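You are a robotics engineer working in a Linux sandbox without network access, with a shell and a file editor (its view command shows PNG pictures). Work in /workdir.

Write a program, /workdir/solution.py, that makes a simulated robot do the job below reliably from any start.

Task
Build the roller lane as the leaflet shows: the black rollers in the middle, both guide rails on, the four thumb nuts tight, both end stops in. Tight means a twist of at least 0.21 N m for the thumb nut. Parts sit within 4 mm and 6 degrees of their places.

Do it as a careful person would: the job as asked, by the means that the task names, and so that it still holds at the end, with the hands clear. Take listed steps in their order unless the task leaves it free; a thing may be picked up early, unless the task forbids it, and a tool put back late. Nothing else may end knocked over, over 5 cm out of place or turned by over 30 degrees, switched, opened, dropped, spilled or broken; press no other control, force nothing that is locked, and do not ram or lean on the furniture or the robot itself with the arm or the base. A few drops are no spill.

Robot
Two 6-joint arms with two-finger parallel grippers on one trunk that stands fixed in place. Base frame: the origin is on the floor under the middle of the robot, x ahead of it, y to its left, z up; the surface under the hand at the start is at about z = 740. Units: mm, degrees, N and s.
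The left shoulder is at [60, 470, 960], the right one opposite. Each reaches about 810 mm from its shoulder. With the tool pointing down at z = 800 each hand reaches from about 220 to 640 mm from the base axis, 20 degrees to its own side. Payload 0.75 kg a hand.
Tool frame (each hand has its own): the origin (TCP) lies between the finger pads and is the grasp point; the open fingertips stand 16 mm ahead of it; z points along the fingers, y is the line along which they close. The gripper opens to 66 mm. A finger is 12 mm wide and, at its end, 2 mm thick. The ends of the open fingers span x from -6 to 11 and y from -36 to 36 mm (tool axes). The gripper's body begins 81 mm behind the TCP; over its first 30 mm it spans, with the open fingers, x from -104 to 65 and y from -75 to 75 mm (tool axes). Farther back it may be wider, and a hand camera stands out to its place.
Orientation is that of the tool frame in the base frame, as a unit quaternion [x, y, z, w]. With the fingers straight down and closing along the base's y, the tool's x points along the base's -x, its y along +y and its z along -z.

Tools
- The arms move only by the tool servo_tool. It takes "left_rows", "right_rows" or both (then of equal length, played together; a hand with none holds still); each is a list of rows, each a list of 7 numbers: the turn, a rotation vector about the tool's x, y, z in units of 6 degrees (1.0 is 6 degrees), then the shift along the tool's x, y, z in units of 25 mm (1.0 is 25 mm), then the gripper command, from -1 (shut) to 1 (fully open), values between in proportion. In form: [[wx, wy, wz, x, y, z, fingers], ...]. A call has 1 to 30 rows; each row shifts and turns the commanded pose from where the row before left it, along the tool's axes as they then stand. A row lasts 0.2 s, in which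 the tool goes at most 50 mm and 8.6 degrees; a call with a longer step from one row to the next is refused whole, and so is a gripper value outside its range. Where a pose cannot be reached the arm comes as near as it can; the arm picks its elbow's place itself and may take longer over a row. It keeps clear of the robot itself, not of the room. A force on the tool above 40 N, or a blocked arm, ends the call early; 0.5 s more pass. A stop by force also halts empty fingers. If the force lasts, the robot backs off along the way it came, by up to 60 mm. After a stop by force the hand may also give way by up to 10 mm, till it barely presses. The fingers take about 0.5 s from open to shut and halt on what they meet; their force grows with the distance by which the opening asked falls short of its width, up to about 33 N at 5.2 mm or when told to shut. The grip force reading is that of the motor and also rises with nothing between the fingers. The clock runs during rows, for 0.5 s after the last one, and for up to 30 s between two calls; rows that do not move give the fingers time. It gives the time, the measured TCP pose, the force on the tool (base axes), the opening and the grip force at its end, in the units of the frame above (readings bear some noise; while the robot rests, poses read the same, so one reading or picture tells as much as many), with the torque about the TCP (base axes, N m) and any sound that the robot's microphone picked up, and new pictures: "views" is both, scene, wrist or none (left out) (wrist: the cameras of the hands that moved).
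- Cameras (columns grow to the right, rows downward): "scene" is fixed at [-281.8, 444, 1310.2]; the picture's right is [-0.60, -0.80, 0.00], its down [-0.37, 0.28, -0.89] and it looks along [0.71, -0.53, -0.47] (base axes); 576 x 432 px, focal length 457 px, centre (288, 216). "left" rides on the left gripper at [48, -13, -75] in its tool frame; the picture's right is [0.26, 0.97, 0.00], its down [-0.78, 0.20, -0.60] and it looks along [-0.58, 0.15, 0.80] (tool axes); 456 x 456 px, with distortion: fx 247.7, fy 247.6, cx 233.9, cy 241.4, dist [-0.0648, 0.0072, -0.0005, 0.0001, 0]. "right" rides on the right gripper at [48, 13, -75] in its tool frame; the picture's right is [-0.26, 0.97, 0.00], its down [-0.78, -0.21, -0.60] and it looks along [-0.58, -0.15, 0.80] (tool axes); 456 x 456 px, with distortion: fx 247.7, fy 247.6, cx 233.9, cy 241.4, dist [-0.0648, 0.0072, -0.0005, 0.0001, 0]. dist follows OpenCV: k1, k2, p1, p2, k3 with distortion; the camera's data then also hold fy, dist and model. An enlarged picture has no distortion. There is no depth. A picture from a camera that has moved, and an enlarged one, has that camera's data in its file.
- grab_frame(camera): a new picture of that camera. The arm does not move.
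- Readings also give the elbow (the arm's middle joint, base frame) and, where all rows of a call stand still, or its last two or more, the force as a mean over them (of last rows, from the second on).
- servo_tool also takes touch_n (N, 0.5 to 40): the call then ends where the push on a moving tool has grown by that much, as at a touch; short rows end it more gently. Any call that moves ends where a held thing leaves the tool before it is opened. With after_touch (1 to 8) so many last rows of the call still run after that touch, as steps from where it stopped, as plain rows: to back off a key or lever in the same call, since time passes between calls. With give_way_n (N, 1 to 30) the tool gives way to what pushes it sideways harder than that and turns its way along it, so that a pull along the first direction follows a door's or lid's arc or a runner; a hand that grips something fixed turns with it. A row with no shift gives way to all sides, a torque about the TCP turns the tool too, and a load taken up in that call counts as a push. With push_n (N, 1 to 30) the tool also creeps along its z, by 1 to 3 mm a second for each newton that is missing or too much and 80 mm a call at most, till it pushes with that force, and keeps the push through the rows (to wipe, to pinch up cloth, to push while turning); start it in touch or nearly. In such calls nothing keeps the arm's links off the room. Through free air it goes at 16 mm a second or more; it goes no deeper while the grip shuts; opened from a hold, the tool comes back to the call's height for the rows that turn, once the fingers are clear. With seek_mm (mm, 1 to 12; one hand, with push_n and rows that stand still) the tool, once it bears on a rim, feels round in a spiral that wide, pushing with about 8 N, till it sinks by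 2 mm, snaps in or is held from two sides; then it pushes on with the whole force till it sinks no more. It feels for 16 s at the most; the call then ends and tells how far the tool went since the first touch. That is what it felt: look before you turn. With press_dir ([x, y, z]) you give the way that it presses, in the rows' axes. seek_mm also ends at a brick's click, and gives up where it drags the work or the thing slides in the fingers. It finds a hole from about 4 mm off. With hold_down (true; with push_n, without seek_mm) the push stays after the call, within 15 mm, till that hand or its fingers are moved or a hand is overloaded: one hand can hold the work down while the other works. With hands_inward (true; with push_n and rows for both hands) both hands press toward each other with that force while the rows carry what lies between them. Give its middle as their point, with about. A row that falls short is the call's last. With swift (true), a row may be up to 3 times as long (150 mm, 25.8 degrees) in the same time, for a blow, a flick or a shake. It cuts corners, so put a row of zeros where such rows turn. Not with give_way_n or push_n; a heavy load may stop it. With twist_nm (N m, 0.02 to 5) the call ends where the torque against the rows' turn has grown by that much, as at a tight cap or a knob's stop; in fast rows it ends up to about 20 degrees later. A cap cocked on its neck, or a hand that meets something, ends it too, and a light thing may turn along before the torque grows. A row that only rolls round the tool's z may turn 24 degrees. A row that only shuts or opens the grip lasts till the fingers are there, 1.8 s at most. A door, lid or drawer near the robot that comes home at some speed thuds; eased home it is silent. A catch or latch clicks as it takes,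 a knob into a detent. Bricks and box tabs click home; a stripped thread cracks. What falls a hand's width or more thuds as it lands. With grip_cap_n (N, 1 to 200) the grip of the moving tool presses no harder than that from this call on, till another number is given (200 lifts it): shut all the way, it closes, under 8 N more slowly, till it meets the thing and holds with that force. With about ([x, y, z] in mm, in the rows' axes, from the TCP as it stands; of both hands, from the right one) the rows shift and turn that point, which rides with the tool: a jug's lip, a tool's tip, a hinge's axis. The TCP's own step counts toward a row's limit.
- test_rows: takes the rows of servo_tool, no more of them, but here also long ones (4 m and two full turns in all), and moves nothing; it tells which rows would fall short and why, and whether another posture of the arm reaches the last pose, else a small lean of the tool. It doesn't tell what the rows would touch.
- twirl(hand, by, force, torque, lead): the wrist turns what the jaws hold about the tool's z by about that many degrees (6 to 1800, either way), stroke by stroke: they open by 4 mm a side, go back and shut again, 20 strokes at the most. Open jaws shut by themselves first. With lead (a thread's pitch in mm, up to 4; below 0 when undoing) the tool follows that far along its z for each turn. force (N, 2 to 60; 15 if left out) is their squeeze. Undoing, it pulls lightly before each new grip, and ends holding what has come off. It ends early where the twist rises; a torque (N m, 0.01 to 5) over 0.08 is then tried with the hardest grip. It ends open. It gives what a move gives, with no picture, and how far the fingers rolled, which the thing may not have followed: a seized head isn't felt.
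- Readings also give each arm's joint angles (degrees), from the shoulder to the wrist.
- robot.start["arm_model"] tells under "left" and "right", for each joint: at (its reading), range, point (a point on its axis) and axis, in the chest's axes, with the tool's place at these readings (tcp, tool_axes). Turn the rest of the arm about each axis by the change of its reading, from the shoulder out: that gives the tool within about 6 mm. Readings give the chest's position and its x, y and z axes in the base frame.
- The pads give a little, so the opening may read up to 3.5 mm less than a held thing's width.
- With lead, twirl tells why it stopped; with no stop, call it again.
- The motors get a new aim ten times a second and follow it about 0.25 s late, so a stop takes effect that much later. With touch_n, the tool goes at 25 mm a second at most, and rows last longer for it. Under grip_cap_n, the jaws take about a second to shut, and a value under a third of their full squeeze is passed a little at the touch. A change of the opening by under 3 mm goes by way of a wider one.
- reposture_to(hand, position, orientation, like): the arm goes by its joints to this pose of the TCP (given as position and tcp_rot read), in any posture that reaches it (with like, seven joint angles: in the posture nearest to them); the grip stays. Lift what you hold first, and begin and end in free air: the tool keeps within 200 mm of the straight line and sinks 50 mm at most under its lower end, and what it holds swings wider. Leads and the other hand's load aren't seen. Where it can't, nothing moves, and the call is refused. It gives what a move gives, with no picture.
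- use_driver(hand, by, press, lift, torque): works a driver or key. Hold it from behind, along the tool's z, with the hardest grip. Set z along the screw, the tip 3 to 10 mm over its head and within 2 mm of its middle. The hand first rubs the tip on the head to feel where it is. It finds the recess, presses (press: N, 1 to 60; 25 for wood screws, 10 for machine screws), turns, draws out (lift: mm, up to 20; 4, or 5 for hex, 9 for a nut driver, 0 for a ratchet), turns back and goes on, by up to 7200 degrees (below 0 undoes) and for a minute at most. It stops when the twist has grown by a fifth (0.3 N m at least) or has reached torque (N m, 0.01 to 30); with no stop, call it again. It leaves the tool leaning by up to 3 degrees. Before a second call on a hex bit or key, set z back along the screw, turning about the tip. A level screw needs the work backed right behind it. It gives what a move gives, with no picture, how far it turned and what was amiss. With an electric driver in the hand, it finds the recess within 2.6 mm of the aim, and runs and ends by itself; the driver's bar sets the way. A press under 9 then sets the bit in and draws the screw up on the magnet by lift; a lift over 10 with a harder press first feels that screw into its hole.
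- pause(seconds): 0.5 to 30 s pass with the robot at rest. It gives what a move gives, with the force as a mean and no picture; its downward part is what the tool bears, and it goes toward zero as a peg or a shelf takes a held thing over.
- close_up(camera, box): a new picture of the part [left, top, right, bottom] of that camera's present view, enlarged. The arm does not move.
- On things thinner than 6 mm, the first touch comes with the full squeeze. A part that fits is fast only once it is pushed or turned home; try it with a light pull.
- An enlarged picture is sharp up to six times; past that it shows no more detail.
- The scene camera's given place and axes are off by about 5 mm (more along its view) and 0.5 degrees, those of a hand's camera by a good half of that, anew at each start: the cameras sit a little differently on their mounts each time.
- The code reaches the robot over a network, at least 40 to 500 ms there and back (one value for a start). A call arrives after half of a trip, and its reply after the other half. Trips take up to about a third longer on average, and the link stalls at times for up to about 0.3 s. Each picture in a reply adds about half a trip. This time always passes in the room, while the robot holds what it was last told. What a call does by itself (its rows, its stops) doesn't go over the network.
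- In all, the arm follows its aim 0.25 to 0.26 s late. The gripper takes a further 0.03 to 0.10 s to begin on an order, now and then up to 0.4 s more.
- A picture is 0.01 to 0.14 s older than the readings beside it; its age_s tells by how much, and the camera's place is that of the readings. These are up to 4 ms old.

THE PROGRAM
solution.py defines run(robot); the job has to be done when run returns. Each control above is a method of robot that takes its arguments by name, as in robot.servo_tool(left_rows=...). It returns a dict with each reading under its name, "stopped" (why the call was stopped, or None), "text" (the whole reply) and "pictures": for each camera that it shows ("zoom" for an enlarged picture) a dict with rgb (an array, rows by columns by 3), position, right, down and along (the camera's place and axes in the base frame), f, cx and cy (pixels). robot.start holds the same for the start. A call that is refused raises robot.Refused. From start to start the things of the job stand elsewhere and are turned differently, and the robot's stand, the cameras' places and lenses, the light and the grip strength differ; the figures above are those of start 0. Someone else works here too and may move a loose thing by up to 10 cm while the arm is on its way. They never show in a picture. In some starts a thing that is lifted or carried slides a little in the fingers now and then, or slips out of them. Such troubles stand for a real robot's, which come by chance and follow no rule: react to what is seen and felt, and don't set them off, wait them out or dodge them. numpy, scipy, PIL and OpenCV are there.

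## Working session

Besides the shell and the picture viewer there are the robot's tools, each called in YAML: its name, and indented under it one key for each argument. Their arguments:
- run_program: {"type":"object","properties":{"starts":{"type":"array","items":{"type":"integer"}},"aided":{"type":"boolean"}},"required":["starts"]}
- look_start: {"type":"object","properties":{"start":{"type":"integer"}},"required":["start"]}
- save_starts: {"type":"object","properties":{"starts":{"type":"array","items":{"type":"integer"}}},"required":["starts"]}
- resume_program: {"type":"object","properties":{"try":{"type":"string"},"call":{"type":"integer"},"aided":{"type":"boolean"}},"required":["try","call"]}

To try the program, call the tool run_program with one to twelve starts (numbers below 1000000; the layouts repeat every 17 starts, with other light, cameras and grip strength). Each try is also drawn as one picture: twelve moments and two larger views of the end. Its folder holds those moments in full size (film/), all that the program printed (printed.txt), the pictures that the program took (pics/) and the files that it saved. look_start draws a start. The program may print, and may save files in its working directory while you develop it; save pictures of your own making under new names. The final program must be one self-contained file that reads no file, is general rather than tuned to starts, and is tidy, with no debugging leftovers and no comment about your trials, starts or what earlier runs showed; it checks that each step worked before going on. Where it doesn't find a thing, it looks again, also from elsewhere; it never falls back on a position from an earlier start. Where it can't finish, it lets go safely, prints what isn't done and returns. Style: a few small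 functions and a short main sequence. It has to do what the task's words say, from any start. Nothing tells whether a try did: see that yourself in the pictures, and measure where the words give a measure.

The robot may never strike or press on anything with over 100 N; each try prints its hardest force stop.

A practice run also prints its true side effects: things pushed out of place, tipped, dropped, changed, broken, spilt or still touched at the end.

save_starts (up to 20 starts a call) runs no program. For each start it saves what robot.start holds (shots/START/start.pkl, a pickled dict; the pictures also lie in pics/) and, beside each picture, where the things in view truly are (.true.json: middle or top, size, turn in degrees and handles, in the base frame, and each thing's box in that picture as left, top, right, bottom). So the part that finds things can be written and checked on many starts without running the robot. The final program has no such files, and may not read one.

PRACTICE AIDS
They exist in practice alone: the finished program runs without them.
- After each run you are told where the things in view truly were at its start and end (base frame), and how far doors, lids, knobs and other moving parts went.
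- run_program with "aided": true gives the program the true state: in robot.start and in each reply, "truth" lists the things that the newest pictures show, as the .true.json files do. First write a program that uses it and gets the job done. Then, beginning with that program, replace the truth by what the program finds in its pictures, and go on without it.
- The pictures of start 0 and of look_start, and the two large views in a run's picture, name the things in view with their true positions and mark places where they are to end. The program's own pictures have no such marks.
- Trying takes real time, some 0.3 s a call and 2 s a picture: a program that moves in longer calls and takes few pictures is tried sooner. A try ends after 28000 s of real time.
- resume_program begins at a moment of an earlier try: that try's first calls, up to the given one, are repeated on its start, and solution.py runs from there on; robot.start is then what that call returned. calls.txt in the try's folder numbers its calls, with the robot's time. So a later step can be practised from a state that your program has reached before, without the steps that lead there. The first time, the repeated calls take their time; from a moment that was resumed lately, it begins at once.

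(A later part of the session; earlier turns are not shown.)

```bash
cd /workdir && cat src/c_vision.py
```

```text
# ---------------------------------------------------------------- seeing

PIXEL_MIDDLE, EDGE_NOISE, SHAPE_NOISE = .5, 1.0, .35
# Colours relative to the table top.
PAINTS = {"table": (1, 1, 1), "black": (.2, .2, .2), "hand": (.2, .2, .2), "cap": (.42, .42, .44),
          "grey": (.62, .62, .65), "steel": (.75, .75, .75), "mirror": (.7, .7, .7), "blue": (.25, .42, .85),
          "red": (.85, .2, .2), "yellow": (1.05, .82, .15), "brass": (.65, .48, .08), "bore": (.2, .03, .03)}
PAINT_NAMES = list(PAINTS)
PAINT_RGB = np.array(list(PAINTS.values()), float)


def paint_ids(*names):
    return [PAINT_NAMES.index(n) for n in names]


def likeness(rgb):
    """How much white-balanced pixels look like each paint, from 0 to 1."""
    r, g, b = np.moveaxis(rgb, -1, 0)
    most, mean = np.maximum(rgb.max(-1), .12), rgb.mean(-1)
    ramp = lambda value, none, full: np.clip((value - none) / (full - none), 0, 1)
    like = {"blue": ramp((b - r) / most, .15, .35), "red": ramp((r - g - np.abs(g - b)) / most, .1, .25),
            "yellow": ramp(np.minimum(g - b, 2 * (g - .55 * r)) / most, .15, .35)}
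    plain, dark = 1 - sum(like.values()).clip(0, 1), ramp(most, .7, .5)
    like.update(table=plain * ramp(mean, .3, .5), grey=plain * ramp(mean, 1.05, .9), cap=plain * ramp(mean, .85, .65),
                steel=np.ones_like(plain), mirror=np.ones_like(plain), brass=like["yellow"], black=dark, hand=dark,
                bore=np.maximum(dark, like["red"]))
    return np.stack([like[name] for name in PAINT_NAMES])


class Picture:
    """One picture and the camera body that took it."""

    def __init__(self, data, camera):
        self.camera, self.f = camera, data["f"]
        self.scale = np.array([data["f"], data.get("fy", data["f"])])
        self.centre = np.array([data["cx"], data["cy"]]) - PIXEL_MIDDLE
        self.dist = np.array(data.get("dist", np.zeros(5)), float)
        self.size = np.array(data["rgb"].shape[1::-1])
        self.raw = data["rgb"].astype(np.float32)
        self.rgb = None

    def project(self, points):
        """Pixels and depths of points."""
        p = apply(inv(self.camera.pose), points)
        xy = np.clip(p[..., :2] / np.maximum(p[..., 2:], 1e-3), -1.6, 1.6)
        k1, k2, p1, p2, k3 = self.dist
        r2 = (xy ** 2).sum(-1, keepdims=True)
        xy = xy * (1 + r2 * (k1 + r2 * (k2 + r2 * k3)) + 2 * xy @ [[p2], [p1]]) + r2 * [p2, p1]
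        return xy * self.scale + self.centre, p[..., 2]

    def rays(self, pixels):
        xy = (np.asarray(pixels, float).reshape(-1, 1, 2) - self.centre) / self.scale
        xy = cv2.undistortPoints(xy, np.eye(3), self.dist).reshape(-1, 2)
        return unit(np.c_[xy, np.ones(len(xy))]) @ self.camera.pose[:3, :3].T

    def inside(self, pixels, margin=0):
        return ((pixels > margin) & (pixels < self.size - 1 - margin)).all(-1)

    def sample(self, pixels, image=None):
        pixels = np.asarray(pixels, np.float32)
        image = self.rgb if image is None else image
        return cv2.remap(image, pixels[..., 0], pixels[..., 1], cv2.INTER_LINEAR, borderMode=cv2.BORDER_REPLICATE)

    def balance(self, bodies):
        """Scales the colours so that the table top is white."""
        grid = np.mgrid[4:self.size[0]:12, 4:self.size[1]:12].reshape(2, -1).T
        seen = self.raw[grid[:, 1], grid[:, 0]]
        paint = cast(bodies, self.camera.position, self.rays(grid))[1]
        plain = (np.ptp(seen, axis=1) < .3 * seen.max(1)) & (seen.max(1) > 70)
        table = plain & (paint == 0)
        chosen = seen[table if table.sum() > 30 else plain if plain.sum() > 30 else ...]
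        self.rgb = self.raw / np.maximum(np.median(chosen, axis=0), 40)

    def expect(self, bodies):
        """Notes what the known things hide, and which colours they do not account for."""
        bodies = [b for b in bodies if b is not self.camera.parent]
        if self.rgb is None:
            self.balance(bodies)
        grid = np.mgrid[1:self.size[1] + 2:3, 1:self.size[0] + 2:3]
        distance, paint, _ = cast(bodies, self.camera.position, self.rays(grid[::-1].reshape(2, -1).T))
        full = lambda a: a.reshape(grid.shape[1:]).repeat(3, 0).repeat(3, 1)[:self.size[1], :self.size[0]]
        self.distance, paint = full(distance), full(paint)
        self.vote = 2 * likeness(self.rgb) - 1
        for number in np.unique(paint[paint > 0]):
            self.vote[number][cv2.dilate(np.uint8(paint == number), np.ones((5, 5))) > 0] *= 0

    def support(self, points, paints):
        """For points that should have these paints: 1 if they are seen so, -1 if not, 0 if hidden."""
        pixels, depth = self.project(points)
        column, row = np.moveaxis(pixels.round().clip(0, self.size - 1).astype(int), -1, 0)
        free = self.distance[row, column] > np.linalg.norm(points - self.camera.position, axis=-1) - 6
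        return self.vote[paints, row, column] * (free & self.inside(pixels) & (depth > 15))


def cast(bodies, eye, rays):
    """Distance, paint and body number of what each ray meets first."""
    distance = np.full(len(rays), np.inf)
    paint, owner = np.zeros(len(rays), int), np.full(len(rays), -1)
    for number, body in enumerate(bodies):
        t = body.pose
        local_eye, local_rays = apply(inv(t), eye), rays @ t[:3, :3]
        for solid in body.solids:
            to = solid.middle - local_eye
            reach = to @ to - solid.radius ** 2
            near = np.flatnonzero(local_rays @ to > (np.sqrt(reach) if reach > 0 else -np.inf))
            if len(near):
                d = solid.hit(local_eye, local_rays[near])
                nearer = d < distance[near]
                near = near[nearer]
                distance[near], paint[near], owner[near] = d[nearer], PAINT_NAMES.index(solid.paint), number
    return distance, paint, owner


def vague(inner, outer):
    """Which pairs of paints give an edge whose sign of contrast is not known."""
    shiny, dark = paint_ids("steel", "mirror"), paint_ids("black", "hand", "cap", "blue", "red", "yellow")
    return (np.isin(inner, shiny) & ~np.isin(outer, dark)) | (np.isin(outer, shiny) & ~np.isin(inner, dark))


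def usable(inner, outer):
    """Which pairs of paints give an edge that is worth looking for."""
    clear = (np.linalg.norm(PAINT_RGB[inner] - PAINT_RGB[outer], axis=1) > .3) & ~vague(inner, outer)
    return (clear | np.isin(inner, paint_ids("mirror"))) & (outer != PAINT_NAMES.index("hand"))


class Edges:
    """Points along the visible outlines of some bodies in a picture."""

    def __init__(self, picture, bodies, wanted, step=4.0, clear=2.5):
        self.picture, self.bodies = picture, bodies
        eye = picture.camera.position
        ends, owner, paint = [np.zeros((0, 2, 3))], [], []
        for number, body in enumerate(bodies):
            if any(body is w for w in wanted):
                t = body.pose
                local_eye = apply(inv(t), eye)
                for solid in body.solids:
                    if solid.sharp:
                        ends.append(apply(t, solid.outline(local_eye)))
                        owner += [number] * len(ends[-1])
                        paint += [PAINT_NAMES.index(solid.paint)] * len(ends[-1])
        ends = np.concatenate(ends)
        along = ends[:, 1] - ends[:, 0]
        pixels, depth = picture.project(ends)
        aside = ((pixels < 0).all(1) | (pixels > picture.size).all(1)).any(1) & (depth > 15).all(1)
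        counts = np.ceil(np.linalg.norm(along, axis=1) * picture.f / 200 + 1e-6).astype(int).clip(1, 600) * ~aside
        edge = np.repeat(np.arange(len(ends)), counts)
        share = (np.arange(len(edge)) - np.repeat(np.cumsum(counts) - counts, counts) + .5) / counts[edge]
        points = ends[edge, 0] + along[edge] * share[:, None]
        pixels, depth = picture.project(points)
        side = cross(unit(points - eye), along[edge] / counts[edge, None])
        length = np.linalg.norm(side, axis=1) * picture.f / np.maximum(depth, 1)
        length *= (depth > 15) & picture.inside(pixels, 3)
        keep = np.diff(np.floor(np.cumsum(length) / step), prepend=0) > 0
        points, side, depth, edge = points[keep], unit(side[keep]), depth[keep], edge[keep]
        owner, paint = np.array(owner, int)[edge], np.array(paint, int)[edge]
        offsets = np.array([-clear, -.3, .3, clear])[:, None, None] * side * (depth / picture.f)[:, None]
        distance, met, who = (a.reshape(4, -1) for a in cast(bodies, eye, unit(points + offsets - eye).reshape(-1, 3)))
        own = (met == paint) & (who == owner)
        flip = own[2] & ~own[1]
        side[flip] *= -1
        met[:, flip], own[:, flip], distance[:, flip] = met[::-1, flip], own[::-1, flip], distance[::-1, flip]
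        far = np.linalg.norm(points - eye, axis=1)
        keep = own[0] & own[1] & (met[2] == met[3]) & (distance[2] > far - 3) & usable(paint, met[2])
        self.owner, self.inner, self.outer = owner[keep], paint[keep], met[2, keep]
        self.local, self.local_side = points[keep], side[keep]
        self.telling = ~np.isin([self.inner, self.outer], paint_ids("brass")).any(0)
        for number in np.unique(self.owner):
            mine, back = self.owner == number, inv(bodies[number].pose)
            self.local[mine] = apply(back, self.local[mine])
            self.local_side[mine] = self.local_side[mine] @ back[:3, :3].T
        self.locate()
        self.first = self.pixels

    def fresh(self):
        """Whether the points have moved so little that they still lie on the visible outlines."""
        return np.abs(self.pixels - self.first).max(initial=0) < 2

    def locate(self):
        """Where the points now lie, in space and in the picture."""
        self.points, self.side = self.local.copy(), self.local_side.copy()
        for number in np.unique(self.owner):
            mine, t = self.owner == number, self.bodies[number].pose
            self.points[mine], self.side[mine] = apply(t, self.local[mine]), self.local_side[mine] @ t[:3, :3].T
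        self.pixels = self.picture.project(self.points)[0]
        along = cross(self.side, unit(self.points - self.picture.camera.position))
        tangent = unit(self.picture.project(self.points + .1 * along)[0] - self.pixels)
        outward = (self.picture.project(self.points + .1 * self.side)[0] - self.pixels) / .1
        self.normal = tangent[:, ::-1] * [1, -1]
        rate = (outward * self.normal).sum(1)
        self.normal *= np.sign(rate)[:, None]
        self.rate = np.abs(rate)
        self.noise = np.maximum(EDGE_NOISE, SHAPE_NOISE * self.rate)

    def strength(self, offsets):
        """How much the picture looks like each edge at these distances across it."""
        picture, gaps = self.picture, np.arange(offsets[0] - 2.5, offsets[-1] + 2.6, .5)
        line = self.pixels[:, None] + gaps[None, :, None] * self.normal[:, None]
        sideways = (self.normal[:, ::-1] * [1, -1])[:, None]
        rgb = sum(picture.sample(line + k * sideways) for k in (-1, 0, 1)) / 3
        either = vague(self.inner, self.outer)[:, None]
        level = (rgb * unit(np.where(either, 1, PAINT_RGB[self.outer] - PAINT_RGB[self.inner]))[:, None]).sum(2)
        slope = (level[:, 7:-3] + level[:, 6:-4] - level[:, 4:-6] - level[:, 3:-7]) / 2
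        slope = np.where(either, 1.5 * np.abs(slope), slope)
        like, rows = likeness(rgb), np.arange(len(rgb))
        fitting = like[self.inner, rows, :-10] * (.3 + .7 * like[self.outer, rows, 10:])
        return slope, fitting * picture.inside(line[:, 5:-5], 1)

    def match(self, reach):
        """Finds each edge in the picture, up to reach pixels away."""
        self.found, self.quality = self.pixels, np.zeros(len(self.pixels))
        if not len(self.pixels):
            return
        reach = np.broadcast_to(reach, len(self.pixels))
        widest = np.ceil(reach.max()) + 1
        offsets = np.arange(-widest, widest + .1, .5)
        slope, fitting = self.strength(offsets)
        peak = np.zeros_like(slope, bool)
        peak[:, 1:-1] = (slope[:, 1:-1] >= slope[:, :-2]) & (slope[:, 1:-1] > slope[:, 2:])
        score = np.sqrt(slope.clip(0, .5)) * fitting * peak * (1 - .5 * (offsets / reach[:, None]) ** 2).clip(0)
        rows, best = np.arange(len(slope)), score.argmax(1).clip(1, len(offsets) - 2)
        a, b, c = (slope[rows, best + k] for k in (-1, 0, 1))
        exact = offsets[best] + .25 * ((a - c) / np.minimum(a - 2 * b + c, -1e-6)).clip(-1, 1)
        self.found = self.pixels + exact[:, None] * self.normal
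        self.quality = np.clip((b - .04) / .12, 0, 1) * fitting[rows, best] * (score[rows, best] > 0)

    def of(self, body):
        """Which of the points belong to a body; for None, all."""
        return np.array([body is None or b is body for b in self.bodies])[self.owner]

    def error(self):
        return ((self.found - self.pixels) * self.normal).sum(1)

    def jacobian(self, free):
        """Pixels that each point moves outward for a small twist of each free body."""
        columns = []
        for body in free:
            t = body.pose
            sign = np.array([b.rides_on(body) for b in self.bodies], float) - self.picture.camera.rides_on(body)
            side = self.side @ t[:3, :3] * (self.rate * sign[self.owner])[:, None]
            columns += [side, np.radians(cross(apply(inv(t), self.points), side))]
        return np.hstack(columns)


def agreement(edges, body=None):
    """The share of a body's edge points that the pictures show where they belong, and how many there are in all."""
    good = np.concatenate([((e.quality > .3) & (np.abs(e.error()) < 1.2 * e.noise))[e.of(body) & e.telling] for e in edges])
    return good.sum() / max(len(good), 1), len(good)


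def fit(pictures, bodies, wanted, free, rounds=6, widest=14.0, priors=None):
    """Moves the free bodies till the outlines of the wanted ones match the pictures."""
    priors = priors or [b.local.copy() for b in free]
    firmness = np.zeros((6 * len(free),) * 2)
    for k, body in enumerate(free):
        firmness[6 * k:6 * k + 6, 6 * k:6 * k + 6] = np.linalg.inv(body.cov)
    prior_cov = cov = np.linalg.inv(firmness)
    sights = [[b for b in bodies if b is not p.camera.parent] for p in pictures]
    for picture, sight in zip(pictures, sights):
        if picture.rgb is None:
            picture.balance(sight)
    edges = [None] * len(pictures)
    for k in range(rounds):
        limit = widest * (2.5 / widest) ** (k / max(rounds - 2, 1))
        edges = [e if e and e.fresh() else Edges(p, sight, wanted) for e, p, sight in zip(edges, pictures, sights)]
        for e in edges:
            j = e.jacobian(free)
            doubt = np.sqrt(((j @ prior_cov) * j).sum(1))
            e.reach = np.maximum(np.minimum(2 + 2.5 * doubt, limit), 2.5 * e.noise)
            e.match(e.reach)
        for inner in range(4):
            normal = firmness.copy()
            pull = firmness @ np.concatenate([to_twist(inv(b.local) @ p) for b, p in zip(free, priors)])
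            for e in edges:
                j, error = e.jacobian(free), e.error()
                scale = np.maximum(e.reach * .5 * .6 ** inner, .6 * e.noise)
                weight = e.quality / (1 + (error / scale) ** 2) ** 2 / np.maximum(scale, e.noise) ** 2
                normal += j.T @ (j * weight[:, None])
                pull += j.T @ (error * weight)
            cov = np.linalg.inv(normal)
            for body, twist in zip(free, (cov @ pull).reshape(-1, 6)):
                body.local = body.local @ from_twist(twist)
            for e in edges:
                e.locate()
    return edges, [cov[6 * k:6 * k + 6, 6 * k:6 * k + 6] for k in range(len(free))]


def probes(solids, each=3.0):
    """Points just inside the telling solids of a shape, and their paints."""
    dice, points, paints = np.random.default_rng(0), [], []
    for solid in solids:
        if solid.sharp and solid.paint not in ("steel", "mirror", "brass", "bore"):
            n = int(each * solid.radius ** .5) + 1
            a, b = solid.corners[dice.integers(len(solid.corners), size=(2, n))] - solid.middle
            inset = (1 - 4 / np.ptp(solid.corners, axis=0)).clip(.3)
            points += list(solid.middle + inset * (a + (b - a) * dice.uniform(-.1, 1.1, (n, 1)).clip(0, 1)))
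            paints += paint_ids(solid.paint) * n
    return np.array(points), np.array(paints)


def in_poses(points, poses):
    return points @ np.swapaxes(poses[:, :3, :3], 1, 2) + poses[:, None, :3, 3]


def by_colour(pictures, points, paints):
    """A judge of a thing's poses by the colours at some points on it; each picture adds from -1 to 1."""
    return lambda poses: sum(p.support(in_poses(points, poses), paints).mean(1) for p in pictures)


def by_outline(edges, body, half=1.2):
    """A judge of a body's poses, near its present one, by how sharply the pictures change across its outline."""
    def judge(poses):
        total = np.zeros(len(poses))
        for e in (e for e in edges if e.of(body).any()):
            mine, grey = e.of(body), e.picture.rgb.mean(2)
            pixels = e.picture.project(in_poses(e.local[mine], poses))[0]
            across = e.normal[mine] * np.maximum(half * e.rate[mine, None], 1.5)
            steps = np.abs(np.diff([e.picture.sample(pixels + k * across, grey) for k in (-3, -1, 1, 3)], axis=0))
            total += (steps[1] - np.minimum(steps[0], steps[2])).clip(0, .12).sum(1)
        return total
    return judge


def hunt(judge, poses, jump):
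    """The pose, among these or some jumps (mm, degrees) from the best of them, that a judge likes best."""
    dice, poses = np.random.default_rng(0), np.array(poses)
    for scale in (1, 1, .7, .5, .3, .2, .1):
        best = poses[np.argsort(-judge(poses), kind="stable")[:8]]
        jumps = dice.normal(size=(400, 6)) * jump * scale
        poses = np.concatenate([best, best[np.arange(400) % len(best)] @ [from_twist(v) for v in jumps]])
    return poses[judge(poses).argmax()]
```

```bash
cd /workdir && cat src/d_arm.py src/e_cell.py
```

```text
# ---------------------------------------------------------------- the arms

OPEN, PAD = 66.0, np.array([2.5, 0, 10])


def as_rows(poses, width):
    twists = [to_twist(inv(a) @ b) for a, b in zip(poses, poses[1:])]
    return [np.r_[v[3:] / 6, v[:3] / 25, np.clip(width / 33 - 1, -1, 1)].tolist() for v in twists]


def camera_pose(data):
    u, _, v = np.linalg.svd(np.c_[data["right"], data["down"], data["along"]])
    return pose(data["position"], u @ v)


class Slack:
    """Learns from pictures how far a tool truly lies from where its motors read it."""

    # Joint zeros, sag, gear errors, the place of the frame, that of the fingers, and what drifts as the arm moves.
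    SIGMA = np.r_[[1.0, 1.5, 2, 3, 3, 3], [.3] * 4, [.15] * 12, [15, 15, 4, .3, .3, 1.2], [.4, .3, .5, .15, .15, .15],
                  [.05, .05, .06, .12, .12, .12], [.25] * 3]
    DRIFT = slice(34, 43)

    def __init__(self, shoulder):
        self.shoulder, self.at = shoulder, None
        self.mean, self.cov = np.zeros(len(self.SIGMA)), np.diag(self.SIGMA ** 2)

    def features(self, read):
        q = joints(self.shoulder, read)
        per_joint, p, back = jacobian(self.shoulder, q), read[:3, 3], read[:3, :3].T
        _, axes, points = links(self.shoulder, q)
        sag = (axes * cross(p - 110 * read[:3, 2] - points, -Z)).sum(1)[1:5] / [300, 200, 100, 100]
        base = np.block([[back, back @ np.radians(cross(np.eye(3), p - [500, 0, TABLE_Z])).T], [0 * back, back]])
        q = np.radians(q)
        return np.hstack([per_joint, per_joint[:, 1:5] * sag, per_joint * np.sin(q), per_joint * np.cos(q),
                          base, np.eye(6), per_joint, np.eye(6)[:, :3]])

    def moved(self, read):
        """Lets the local part of what was learnt fade with the way gone."""
        if self.at is not None:
            far, turned = gap(self.at, read)
            keep = np.ones(len(self.mean))
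            keep[self.DRIFT] = np.exp(-far / 200 - turned / 50)
            self.mean = self.mean * keep
            self.cov = self.cov * np.outer(keep, keep) + np.diag((1 - keep ** 2) * self.SIGMA ** 2)
        self.at = read

    def true(self, read):
        return read @ from_twist(self.features(read) @ self.mean)

    def read(self, true, rounds=3):
        read = true
        for _ in range(rounds):
            read = true @ inv(from_twist(self.features(read) @ self.mean))
        return read

    def doubt(self, read):
        f = self.features(read)
        return f @ self.cov @ f.T + spread(.15, .05)

    def learn(self, read, seen, seen_cov):
        f, doubt = self.features(read), self.doubt(read)
        gain = self.cov @ f.T @ np.linalg.inv(doubt)
        self.mean = self.mean + gain @ (to_twist(inv(read) @ seen) - f @ self.mean)
        self.cov = self.cov - gain @ (doubt - seen_cov) @ gain.T


class Arm:
    """One arm with its gripper and camera. Poses are true ones unless they are called read or command."""

    def __init__(self, cell, name):
        self.cell, self.name, self.side = cell, name, 1 if name == "left" else -1
        start = cell.robot.start
        self.shoulder = np.add(start["chest position"], start["arm_model"][name]["point"][1])
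        self.slack = Slack(self.shoulder)
        self.tool, self.limbs = Body(PALM), Body()
        self.fingers = [Body(solids, parent=self.tool) for solids in FINGERS]
        self.bodies = self.fingers + [self.tool, self.limbs]
        self.note(start)
        self.command, self.width, self.held = self.read, OPEN, None
        self.relax()
        self.camera = Body(local=inv(self.read) @ camera_pose(start["pictures"][name]), parent=self.tool,
                           cov=spread(2.5, 2, 3, .35, .35, .35))

    def note(self, reply):
        """Takes in the readings of a reply."""
        get = lambda key: reply[f"{self.name}_{key}"]
        self.read = pose(get("position"), Rotation.from_quat(get("tcp_rot")).as_matrix())
        self.posture, self.q = list(get("joint angles")), joints(self.shoulder, self.read)
        self.opening, self.force, self.torque = get("opening"), np.array(get("wrist_force")), np.array(get("ft_torque"))
        self.slack.moved(self.read)
        self.tool.local, self.tool.cov = self.slack.true(self.read), self.slack.doubt(self.read)
        for side, finger in zip((-1, 1), self.fingers):
            finger.local = pose([0, side * self.opening / 2, 0])
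        self.limbs.solids = [Solid(*ends, "hand", sharp=False) for ends in limb_ends(self.shoulder, self.q)]

    @property
    def pose(self):
        return self.tool.local

    @property
    def other(self):
        return self.cell.right if self.side > 0 else self.cell.left

    @property
    def mass(self):
        return MASSES[self.held.kind] if self.held else 0.0

    def relax(self):
        """Aims at where the arm is, so that it pushes on nothing."""
        self.target, self.aim, self.way, self.trim = self.q, self.q, np.zeros(6), np.zeros(6)

    def anchor(self):
        """Sets the robot's commanded pose anew, at where the arm is."""
        self.relax()
        self.command, command = self.read, links(self.shoulder, self.q + lead(self.shoulder, self.q, 0, self.mass))[0]
        with suppress(Trouble):
            self.cell.call("reposture_to", hand=self.name, position=command[:3, 3].tolist(), like=self.posture,
                           orientation=Rotation.from_matrix(command[:3, :3]).as_quat().tolist())
            self.command = command

    def angles(self, goal):
        return joints(self.shoulder, self.slack.read(goal))

    def rows(self, q, width):
        """The rows toward these joint angles, each joint led by as much as its friction holds it back."""
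        ahead = q + self.trim
        turning = np.abs(ahead - self.aim) > [.03, .2, .06, .06, .06, .06]
        self.way = np.where(turning, np.sign(ahead - self.aim), self.way)
        led = (ahead + lead(self.shoulder, q, self.way, self.mass)).clip(JOINT_LOW, JOINT_HIGH)
        start, command = self.command, links(self.shoulder, led)[0]
        far, turned = gap(start, command)
        n = int(max(far / 45, turned / 8.3)) + 1
        self.aim, self.target, self.command, self.width = np.where(turning, ahead, self.aim), q, command, width
        return as_rows([blend(start, command, k / n) for k in range(n + 1)], width)

    def can_follow(self, path):
        """Whether the robot finds a path within its reach and clear of itself."""
        poses = [self.command] + [links(self.shoulder, q)[0] for q in path[::-(len(path) // 30 + 1)][::-1]]
        return "fall short" not in self.cell.call("test_rows", **{f"{self.name}_rows": as_rows(poses, self.width)})["text"]

    def play(self, path, widths=None, **options):
        """Runs through joint angles. Tells whether it was stopped."""
        widths = np.broadcast_to(self.width if widths is None else widths, len(path))
        rows = [row for q, width in zip(path, widths) for row in self.rows(q, float(width))]
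        for k in range(0, len(rows), 30):
            reply = self.cell.call("servo_tool", **{f"{self.name}_rows": rows[k:k + 30]}, **options)
            if reply["stopped"] or "out of reach" in reply["text"]:
                for arm in self.cell.arms:
                    arm.anchor()
                return True
        return False

    def set_fingers(self, width, **options):
        return self.play([self.target] * 2, width, **options)

    @property
    def goal(self):
        """The pose that the arm was last sent to."""
        return self.slack.true(links(self.shoulder, self.target)[0])

    def line(self, goal, step=8.0):
        """Joint angles along a straight line to a pose."""
        start, end = links(self.shoulder, self.target)[0], self.slack.read(goal)
        far, turned = gap(start, end)
        n = int(max(far / step, 3 * turned / step)) + 1
        return [joints(self.shoulder, blend(start, end, (k + 1) / n)) for k in range(n)]

    def room(self, read, mass, bearable):
        """How far a pose and a load leave the arm from each of its limits; from 1 on it is at ease."""
        q, far = joints(self.shoulder, read), np.linalg.norm(read[:3, 3] - HAND * read[:3, 2] - self.shoulder)
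        return np.array([(602 - far) / 25, (far - 200) / 60, (69.6 - q[1]) / 5, (110 - abs(q[3])) / 60, (q[4] - 12) / 20,
                         (121 - q[4]) / 15, (168 - abs(q[5])) / 30, (125 - abs(q[0])) / 20,
                         (bearable - sum(burden(self.shoulder, q, mass))) / 2.2])

    def strain(self, goal, mass=0.0, bearable=HOLDS):
        """How near to its limits a pose and a load take the arm: 0 is easy, infinite is out of reach."""
        if np.linalg.norm(goal[:3, 3] - HAND * goal[:3, 2] - self.shoulder) > 635:
            return np.inf
        room = self.room(self.slack.read(goal, 1), mass, bearable)
        return np.inf if room.min() < 0 else ((1 - room).clip(0) ** 2).sum()

    def clearance(self, goal, obstacles, width=None, load=None):
        """How far the arm, with the tool at a pose and a load in the fingers, is from touching anything."""
        half = (self.width if width is None else width) / 2
        corners = [ends.reshape(-1, 3) for ends in limb_ends(self.shoulder, joints(self.shoulder, goal))]
        corners += corners_of((PALM, goal), *((solids, goal @ pose([0, s * half, 0])) for s, solids in zip((-1, 1), FINGERS)))
        corners += corners_of((load.solids, goal @ load.local)) if load else []
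        distances = Hull(corners).distances(obstacles, goal[:3, :3])
        return min(distances[:len(PALM) + 2].min() - 4, distances.min())

    def miss(self, goal, points):
        """How far some points that ride on the tool are from where the goal puts them."""
        return apply(goal, points) - apply(self.pose, points)

    def steps(self, points, shifts, tilt=(0, 0, 0), shoulder_cost=5.0):
        """Joint steps that shift points on the tool, with as little tilt and work for the sticky shoulder as may be."""
        j = jacobian(self.shoulder, self.q)
        rates = [self.pose[:3, :3] @ (j[:3] + np.radians(cross(j[3:].T, p)).T) for p in points]
        weight = np.tile([1, 1, .6], len(points)) / np.sqrt(len(points))
        a = np.vstack([np.vstack(rates) * weight[:, None], j[3:], np.diag([.7, shoulder_cost, .7, .5, .5, .3])])
        return np.linalg.lstsq(a, np.r_[np.ravel(shifts) * weight, tilt, np.zeros(6)], rcond=None)[0]

    def correct(self, goal, points, gain=.7, play=0.0, **more):
        """Trims the command by a share of what these points miss their places by, beyond some play."""
        miss = self.miss(goal, points)
        miss *= (1 - play / np.linalg.norm(miss, axis=1, keepdims=True).clip(1e-6)).clip(0)
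        self.trim = self.trim + gain * self.steps(points, miss, to_twist(inv(self.pose) @ goal)[3:], **more)

    def settle(self, goal, within=1.0, points=(PAD,), tries=8):
        """Corrects the command till these points on the tool rest where the goal puts them."""
        for _ in range(tries):
            if np.linalg.norm(self.miss(goal, points) * [1, 1, .6], axis=1).max() < within:
                return True
            self.correct(goal, points, shoulder_cost=2.5)
            if self.play([self.angles(goal)]):
                break
        return False


# ---------------------------------------------------------------- the work place

class Cell:
    """The robot, and what it knows of the things on the table."""

    def __init__(self, robot):
        self.robot = robot
        self.frame = Body(frame_solids(), pose([520, 0, TABLE_Z]))
        self.stands = Body(stand_solids(), parent=self.frame)
        self.bounds = Body(bound_solids(), parent=self.frame)
        self.beyond = Body(beyond_solids(), parent=self.frame)
        self.trunk = Body(trunk_solids(), pose(robot.start["chest position"]))
        self.parts, self.built, self.tight = [], {}, set()
        self.setbacks, self.dice = 0, np.random.default_rng(0)
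        self.arms = self.left, self.right = Arm(self, "left"), Arm(self, "right")
        self.scene_camera = Body(local=camera_pose(robot.start["pictures"]["scene"]), cov=spread(20, 1))

    def call(self, tool, **arguments):
        try:
            reply = getattr(self.robot, tool)(**arguments)
        except self.robot.Refused as refusal:
            raise Trouble(f"{tool} was refused: {refusal}")
        if "left_position" in reply:
            for arm in self.arms:
                arm.note(reply)
        return reply

    @property
    def progress(self):
        return len(self.built) + len(self.tight)

    def whim(self):
        """A random cost, which makes the choices differ after repeated setbacks."""
        return self.dice.uniform(0, .5 * np.clip(self.setbacks - 1, 0, 3))

    def add(self, kind, where, parent=None):
        self.parts.append(Body(SHAPES[kind], kind=kind))
        self.parts[-1].put(where, parent, spread(3, 3, 2, 2, 2, 2))
        return self.parts[-1]

    def forget(self, part):
        self.parts.remove(part)
        self.built = {seat: p for seat, p in self.built.items() if p is not part}

    def on(self, parent):
        """The parts that ride on the frame or on a tool or, for None, lie loose."""
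        return [p for p in self.parts if p.parent is parent]

    def missing(self):
        return [kind for kind, count in COUNTS.items() if sum(p.kind == kind for p in self.parts) < count]

    def bodies(self):
        return [self.frame, self.stands, self.beyond] + self.parts + self.left.bodies + self.right.bodies

    def obstacles(self, arm, skip=(), with_other=True):
        """What an arm must keep clear of."""
        things = [self.frame, self.stands, self.bounds, self.trunk] + self.parts + arm.other.bodies * with_other
        return Hull(corners_of(*((b.solids, b.pose) for b in things if b not in skip and not b.rides_on(arm.tool))))

    def picture(self, arm=None, around=None):
        """A picture from a hand's camera or the scene camera, enlarged around some points if they are given."""
        name, camera = (arm.name, arm.camera) if arm else ("scene", self.scene_camera)
        if around is not None:
            whole = Picture(self.robot.start["pictures"][name], camera)
            pixels = whole.project(around)[0]
            zoom = np.clip((whole.size / (np.ptp(pixels, axis=0) + 24)).min(), 1, 6)
            half = whole.size / zoom / 2
            middle = np.clip((pixels.min(0) + pixels.max(0)) / 2, half, whole.size - half)
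            if zoom > 1.15:
                corners = np.r_[middle - half, middle + half].round().astype(int).tolist()
                return Picture(self.call("close_up", camera=name, box=corners)["pictures"]["zoom"], camera)
        return Picture(self.call("grab_frame", camera=name)["pictures"][name], camera)

    def measure(self, pictures, parts=(), learn=True):
        """Fits these parts, and the hands and cameras that matter, to the pictures. Returns the matched edges."""
        arms = [a for a in self.arms if any(b.rides_on(a.tool) for b in [*(p.camera for p in pictures), *parts])]
        carriers = [a.tool for a in arms] + [self.scene_camera] * any(p.camera is self.scene_camera for p in pictures)
        believed = [b.local for b in carriers]
        wanted = [self.frame, self.stands, *parts, *self.on(self.frame), *(f for a in arms for f in a.fingers if a.held)]
        edges, covs = fit(pictures, self.bodies(), wanted, [*carriers, *parts])
        if learn and agreement(edges)[0] > .5:
            for arm, cov in zip(arms, covs):
                arm.slack.learn(arm.read, arm.pose, cov)
                arm.tool.cov = arm.slack.doubt(arm.read)
        else:
            for body, local in zip(carriers, believed):
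                body.local = local
        return edges
```

```bash
cd /workdir && cat src/f_move.py src/g_find.py
```

```text
# ---------------------------------------------------------------- finding a way

def grip(point, lean):
    """Tool pose on a part: the pads at this point of it, closing along its y, the fingers leaning toward its x."""
    rotation = turn(Y, -lean) @ np.diag([-1.0, 1, -1])
    return pose(point - rotation @ PAD, rotation)


def way_out(tool):
    """The steepest direction in which a thing slides out from between the fingers."""
    return unit(Z - tool[:3, 1] * tool[2, 1])


def raised(arm, tool, by):
    """A pose higher up, drawn toward the shoulder as far as the reach demands."""
    inward = unit((arm.shoulder - tool[:3, 3]) * [1, 1, 0])
    poses = (shifted(tool, by * Z + back * inward) for back in (0, 10, 25, 50, -25, -60))
    return next((p for p in poses if arm.strain(p) < np.inf), None)


def routes(arm, goal):
    """Ways to a pose as corners in the joints: straight, over what is in the way, and drawn back toward the shoulder."""
    here, end = arm.goal, arm.angles(goal)
    for up, down in ((0, 0), (0, 40), (40, 0), (40, 40), (0, 90), (90, 0), (90, 40), (40, 90), (90, 90), (150, 150)):
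        lifted = [raised(arm, tool, by) for tool, by in ((here, up), (goal, down)) if by]
        if all(tool is not None for tool in lifted):
            yield [arm.target] + [arm.angles(tool) for tool in lifted] + [end]
    dice = np.random.default_rng(0)
    for _ in range(60):
        vias = [q + dice.normal([0, -18, 12, 0, 10, 0], [12, 14, 14, 10, 15, 15]) for q in (arm.target, end)]
        if all(arm.strain(arm.slack.true(links(arm.shoulder, q)[0])) < np.inf for q in vias):
            yield [arm.target, *vias, end]


def travel(arm, goal, margin=18.0):
    """Takes an arm to a pose through free air."""
    obstacles = arm.cell.obstacles(arm)
    room = lambda tool: arm.clearance(tool, obstacles, load=arm.held)
    ends = [(tool[:3, 3], room(tool)) for tool in (arm.goal, goal)]
    best = (-margin / 2, None)
    for corners in routes(arm, goal):
        path, worst = [q for a, b in zip(corners, corners[1:]) for q in sweep(arm.shoulder, a, b)], 0.0
        for tool in (arm.slack.true(links(arm.shoulder, q)[0]) for q in path):
            needed = min([margin] + [least - 3 + .15 * np.linalg.norm(tool[:3, 3] - p) for p, least in ends])
            worst = min(worst, room(tool) - needed)
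            if worst < best[0]:
                break
        if worst > best[0] and arm.can_follow(path):
            best = (worst, path)
        if best[0] == 0:
            break
    if best[1] is None:
        raise Trouble(f"no free way for the {arm.name} arm")
    arm.trim = np.zeros(6)
    if arm.play(best[1]):
        raise Trouble(f"the {arm.name} arm was stopped on its way")
    trace("travel", arm.name, len(best[1]), best[0], arm.q - arm.target)  #dbg


def park(arm):
    """Takes an arm to its own side, out of the other one's way."""
    goal = pose(arm.shoulder + [290, -arm.side * 40, 20], turn(Z, -arm.side * 8) @ np.diag([-1.0, 1, -1]))
    if max(gap(arm.goal, goal)) > 15:
        travel(arm, goal)


def look_at(arm, points, near=220.0, slope=40.0):
    """Takes a hand to where its camera has a free view of these points, at best from so near and so steeply."""
    cell, middle, options = arm.cell, np.mean(points, axis=0), []
    for azimuth in range(0, 360, 20):
        for steep in (22, 35, 50, 65, 80):
            rotation = turn(Z, azimuth) @ turn(Y, steep - 70) @ np.diag([-1.0, 1, -1])
            sight = rotation @ turn(Y, -20) @ Z
            for far in near * np.array([.8, 1, 1.3, 1.7, 2.2]):
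                tool = pose(middle - far * sight - rotation @ arm.camera.local[:3, 3], rotation)
                options.append((abs(np.log(far / near)) * 1.5 + abs(steep - slope) / 60 + cell.whim(), tool))
    options.sort(key=lambda o: o[0])
    obstacles = cell.obstacles(arm)
    sight = [b for b in cell.bodies() if not b.rides_on(arm.tool) and b is not arm.limbs]
    best = (np.inf, None)
    for cost, tool in options:
        if cost > best[0]:
            break
        q = joints(arm.shoulder, tool)
        cost += arm.strain(tool) + (np.maximum([abs(q[0]) - 60, q[2] - 125, abs(q[5]) - 110], 0) / [20, 20, 80]) @ [1, 1, 1]
        if cost < best[0]:
            eye = (tool @ arm.camera.local)[:3, 3]
            hidden = cast(sight, eye, unit(points - eye))[0] < np.linalg.norm(points - eye, axis=1) - 3
            cost += 4 * hidden.mean()
            if cost < best[0] and arm.clearance(tool, obstacles, load=arm.held) > 35:
                best = (cost, tool)
    if best[1] is None:
        raise Trouble(f"the {arm.name} camera finds no place to look from")
    travel(arm, best[1])


# ---------------------------------------------------------------- finding things

PROBES = {kind: probes(solids) for kind, solids in SHAPES.items()}
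# Places on the table (lane axes) for the left and the right camera to look at, round by round.
LOOKS = [((-110, 190), (-130, -300)), ((-130, 40), (-110, -190)), ((0, 60), (-140, -430)),
         ((-230, 120), (-20, -80)), ((-200, 330), (-250, -230)), ((20, 260), (0, -430))]


def station_probe():
    """Points on the frame, on the stops in their holder and on the table beside the frame."""
    sets = [probes(frame_solids(), 1.5)] + [(apply(t, PROBES["stop"][0]), PROBES["stop"][1]) for t in HOLDER]
    bare = [(x, y, 0) for x in (-45, 0, 45) for y in (-100, -50, 0, 50, 100)]
    bare += [(x, y, 0) for x in (-90, -45, 0, 45, 90) for y in (-222, 222)]
    sets += [(bare, np.zeros(len(bare), int))] * 2
    return tuple(np.concatenate(column) for column in zip(*sets))


def find_frame(cell, pictures, reach, step):
    """Where some pictures show the frame, within reach of where it is believed to be."""
    for picture in pictures:
        picture.expect(cell.left.bodies + cell.right.bodies)
    steps = np.arange(-reach, reach + 1, step)
    poses = [shifted(cell.frame.pose, [x, y, 0]) for x in steps for y in steps]
    return hunt(by_colour(pictures, *station_probe()), poses, [4, 4, 0, 0, 0, 0])


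def align(cell, picture, carrier):
    """Sets a camera, or the hand that carries it, right by the frame in its picture. Tells whether that worked."""
    believed, apparent = carrier.local, find_frame(cell, [picture], 66, 6)
    best = (.55, believed)
    for yaw in (0, -5, 5):
        for x, y in ((0, 0), (0, 20), (0, -20), (15, 0), (-15, 0)):
            if best[0] < .72:
                carrier.local = cell.frame.pose @ inv(apparent @ pose([x, y, 0], turn(Z, yaw))) @ believed
                wanted = [cell.frame, cell.stands, *cell.on(cell.frame)]
                share, count = agreement(fit([picture], cell.bodies(), wanted, [carrier], 8, 24, [believed])[0])
                best = max(best, (share * (count > 100), carrier.local), key=lambda b: b[0])
    carrier.local = best[1]
    trace("align", best[0], gap(believed, best[1]))  #dbg
    return best[1] is not believed


def align_hand(arm, picture):
    """Finds by the fingers how a hand's camera sits, and by the frame where the hand truly is."""
    cell = arm.cell
    fit([picture], cell.bodies(), arm.fingers, [arm.camera])
    return align(cell, picture, arm.tool) and bool(cell.measure([picture]))


def find_station(cell):
    """Finds the frame with its stands, and sets the cameras and both hands right by it."""
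    cameras = {"scene": cell.scene_camera, "left": cell.left.camera, "right": cell.right.camera}
    pictures = [Picture(cell.robot.start["pictures"][name], camera) for name, camera in cameras.items()]
    cell.frame.local = find_frame(cell, pictures, 240, 12)
    for kind, places in (("stop", HOLDER), ("steel", RACK)):
        for place in places:
            cell.add(kind, cell.frame.pose @ place, cell.frame)
    aligned = [align_hand(arm, picture) for arm, picture in zip(cell.arms, pictures[1:])]
    for arm in cell.arms:
        arm.anchor()
        park(arm)
    if align(cell, cell.picture(), cell.scene_camera):
        cell.scene_camera.cov = spread(1, .1)
    for arm, done in zip(cell.arms, aligned):
        for near, slope in ((330, 65), (400, 50), (280, 80), (350, 35)):
            look_at(arm, apply(cell.frame.pose, [[0, arm.side * 110, BAR_TOP]]), near, slope)
            arm.set_fingers(28)
            done = align_hand(arm, cell.picture(arm))
            arm.width = OPEN
            park(arm)
            if done:
                break
        else:
            raise Trouble(f"the {arm.name} camera does not find the frame")


def sort_rollers(cell):
    """Tells the black rollers in the rack from the steel ones."""
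    rollers = [p for p in cell.parts if p.kind == "steel"]
    look_at(cell.left, np.array([p.position for p in rollers]) + ROLLER_RADIUS * Z, 300, 65)
    picture = cell.picture(cell.left)
    picture.expect(cell.left.bodies + cell.right.bodies)
    dark = by_colour([picture], *probes(SHAPES["black"][:1], 12))(np.array([p.pose for p in rollers]))
    trace("dark", dark)  #dbg
    for k in np.argsort(-dark)[:COUNTS["black"]]:
        rollers[k].kind, rollers[k].solids = "black", SHAPES["black"]
    show(cell.measure([picture]), "rack")  #dbg


def shown(edges, part, least=.55):
    share, count = agreement(edges, part)
    return share > least and share * count >= 8


def confirm(cell, pictures, parts):
    """Corrects the places of these parts and forgets those that the pictures deny. Returns the matched edges."""
    for part in parts:
        part.cov = spread(2.5, 2.5, 1, 1, 1, 1.5)
    edges = cell.measure(pictures, parts)
    for part in parts:
        share, count = agreement(edges, part)
        if count >= 12 and share < .4:
            trace("denied", part.kind, part.position, share, count)  #dbg
            cell.forget(part)
    return edges


def stray_spots(cell, pictures, paint):
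    """Places on the table where the pictures show a paint that nothing known accounts for."""
    spots = []
    for picture in pictures:
        rows, columns = np.nonzero(picture.vote[paint] > .6)
        if len(rows):
            eye, rays = picture.camera.position, picture.rays(np.c_[columns, rows])
            far = (TABLE_Z + 14 - eye[2]) / np.minimum(rays[:, 2], -1e-3)
            spots += list((eye + rays * far[:, None])[far < picture.distance[rows, columns] + 5])
    spots = np.unique(np.round(apply(inv(cell.frame.pose), np.reshape(spots, (-1, 3)))[:, :2] / 6), axis=0) * 6
    spots = spots[(spots > [TABLE_EDGE - 10, -660]).all(1) & (spots < [160, 660]).all(1)]
    return spots[::len(spots) // 250 + 1]


def guesses(cell, pictures, kind):
    """The likeliest poses of a missing part: in a seat, and on the table in each way that it can lie."""
    points, paints = PROBES[kind]
    places = [seat.local for seat in SEATS if seat.kind == kind and seat not in cell.built]
    places = [cell.frame.pose @ shifted(place, up * Z) for place in places for up in (0, 4, 8)[:1 + 2 * (kind == "nut")]]
    if places:
        yield 0, places[by_colour(pictures, points, paints)(np.array(places)).argmax()]
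    spots = stray_spots(cell, pictures, paints[0])
    floors = TRAY_Z * (np.abs(spots - TRAY) < TRAY_HALF).all(1)
    turns = np.array([pose(rotation=turn(Z, a)) for a in range(0, 360, 60 if kind == "nut" else 8)])
    for rank, rest in enumerate(RESTS[kind] if len(spots) else []):
        poses = np.concatenate([cell.frame.pose @ pose(at) @ turns for at in np.c_[spots, floors]])
        yield rank, hunt(by_colour(pictures, apply(rest, points), paints), poses, [4, 4, 0, 0, 0, 4]) @ rest


def discover(cell, pictures, kind):
    """Looks for a missing part. Tells whether it is found."""
    for picture in pictures:
        picture.expect(cell.bodies() + [cell.bounds])
    found = []
    for rank, guess in guesses(cell, pictures, kind):
        if by_colour(pictures, *PROBES[kind])(guess[None])[0] > .2:
            part = cell.add(kind, guess)
            edges = cell.measure(pictures, [part], learn=False)
            trace("   candidate", kind, rank, part.position, agreement(edges, part))  #dbg
            if shown(edges, part):
                found.append((agreement(edges, part)[0] - .1 * (rank > 0), len(found), part))
            cell.forget(part)
    cell.parts += [max(found)[2]] if found else []
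    return bool(found)


def survey(cell):
    """Looks over the table, from more and more places, till every part is known."""
    arms = [arm for arm in cell.arms if not arm.held]
    for spots in LOOKS:
        for arm in arms:
            look_at(arm, apply(cell.frame.pose, [[*spots[arm.side < 0], 20]]), 320, 65)
        pictures = [cell.picture(arm) for arm in arms]
        confirm(cell, pictures, cell.on(None))
        for kind in cell.missing():
            while kind in cell.missing() and discover(cell, pictures, kind):
                pass
        show(confirm(cell, pictures, cell.on(None)), "survey")  #dbg
        report(cell)  #dbg
        if not cell.missing():
            return
    raise Trouble(f"no more of these can be found: {', '.join(cell.missing())}")


def close_looks(arm, part, helped=True):
    """Pictures of a part from the hand at it, and enlarged ones from the other hand and the scene camera."""
    points = apply(part.pose, KINDS[part.kind].points)
    around = np.vstack([points + [x, y, z] for x in (-24, 24) for y in (-24, 24) for z in (-28, 38)])
    return [arm.cell.picture(arm), arm.cell.picture(None, around)] + [arm.cell.picture(arm.other, around) for _ in range(helped)]


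def locate(cell, pictures, part, doubt):
    """Fits a part to the pictures, hunting for it farther off if need be. Tells whether they show it."""
    believed, part.cov = part.pose, spread(*doubt)
    edges = cell.measure(pictures, [part])
    show(edges, part.kind)  #dbg
    trace("locate", part.kind, to_twist(inv(believed) @ part.pose), [agreement([e], part) for e in edges])  #dbg
    if shown(edges, part, .7):
        return True
    pictures = [e.picture for e in edges if e is edges[0] or agreement([e])[0] > .25]
    edges = cell.measure(pictures, [part], learn=False)
    results = [(agreement(edges, part)[0] * shown(edges, part), part.pose)]
    for picture in pictures:
        picture.expect([b for b in cell.bodies() if b is not part])
    judge = by_outline(edges, part) if part.kind == "steel" else by_colour(pictures, *PROBES[part.kind])
    for scale in (1, 2, 4):
        part.put(hunt(judge, [believed], scale * np.array(doubt)), part.parent, part.cov)
        edges = cell.measure(pictures, [part], learn=False)
        trace("  hunted", to_twist(inv(believed) @ part.pose), [agreement([e], part) for e in edges])  #dbg
        results.append((agreement(edges, part)[0] * shown(edges, part), part.pose))
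    share, where = max(results, key=lambda r: r[0])
    part.put(where if share else believed, part.parent, part.cov)
    return share > 0
```

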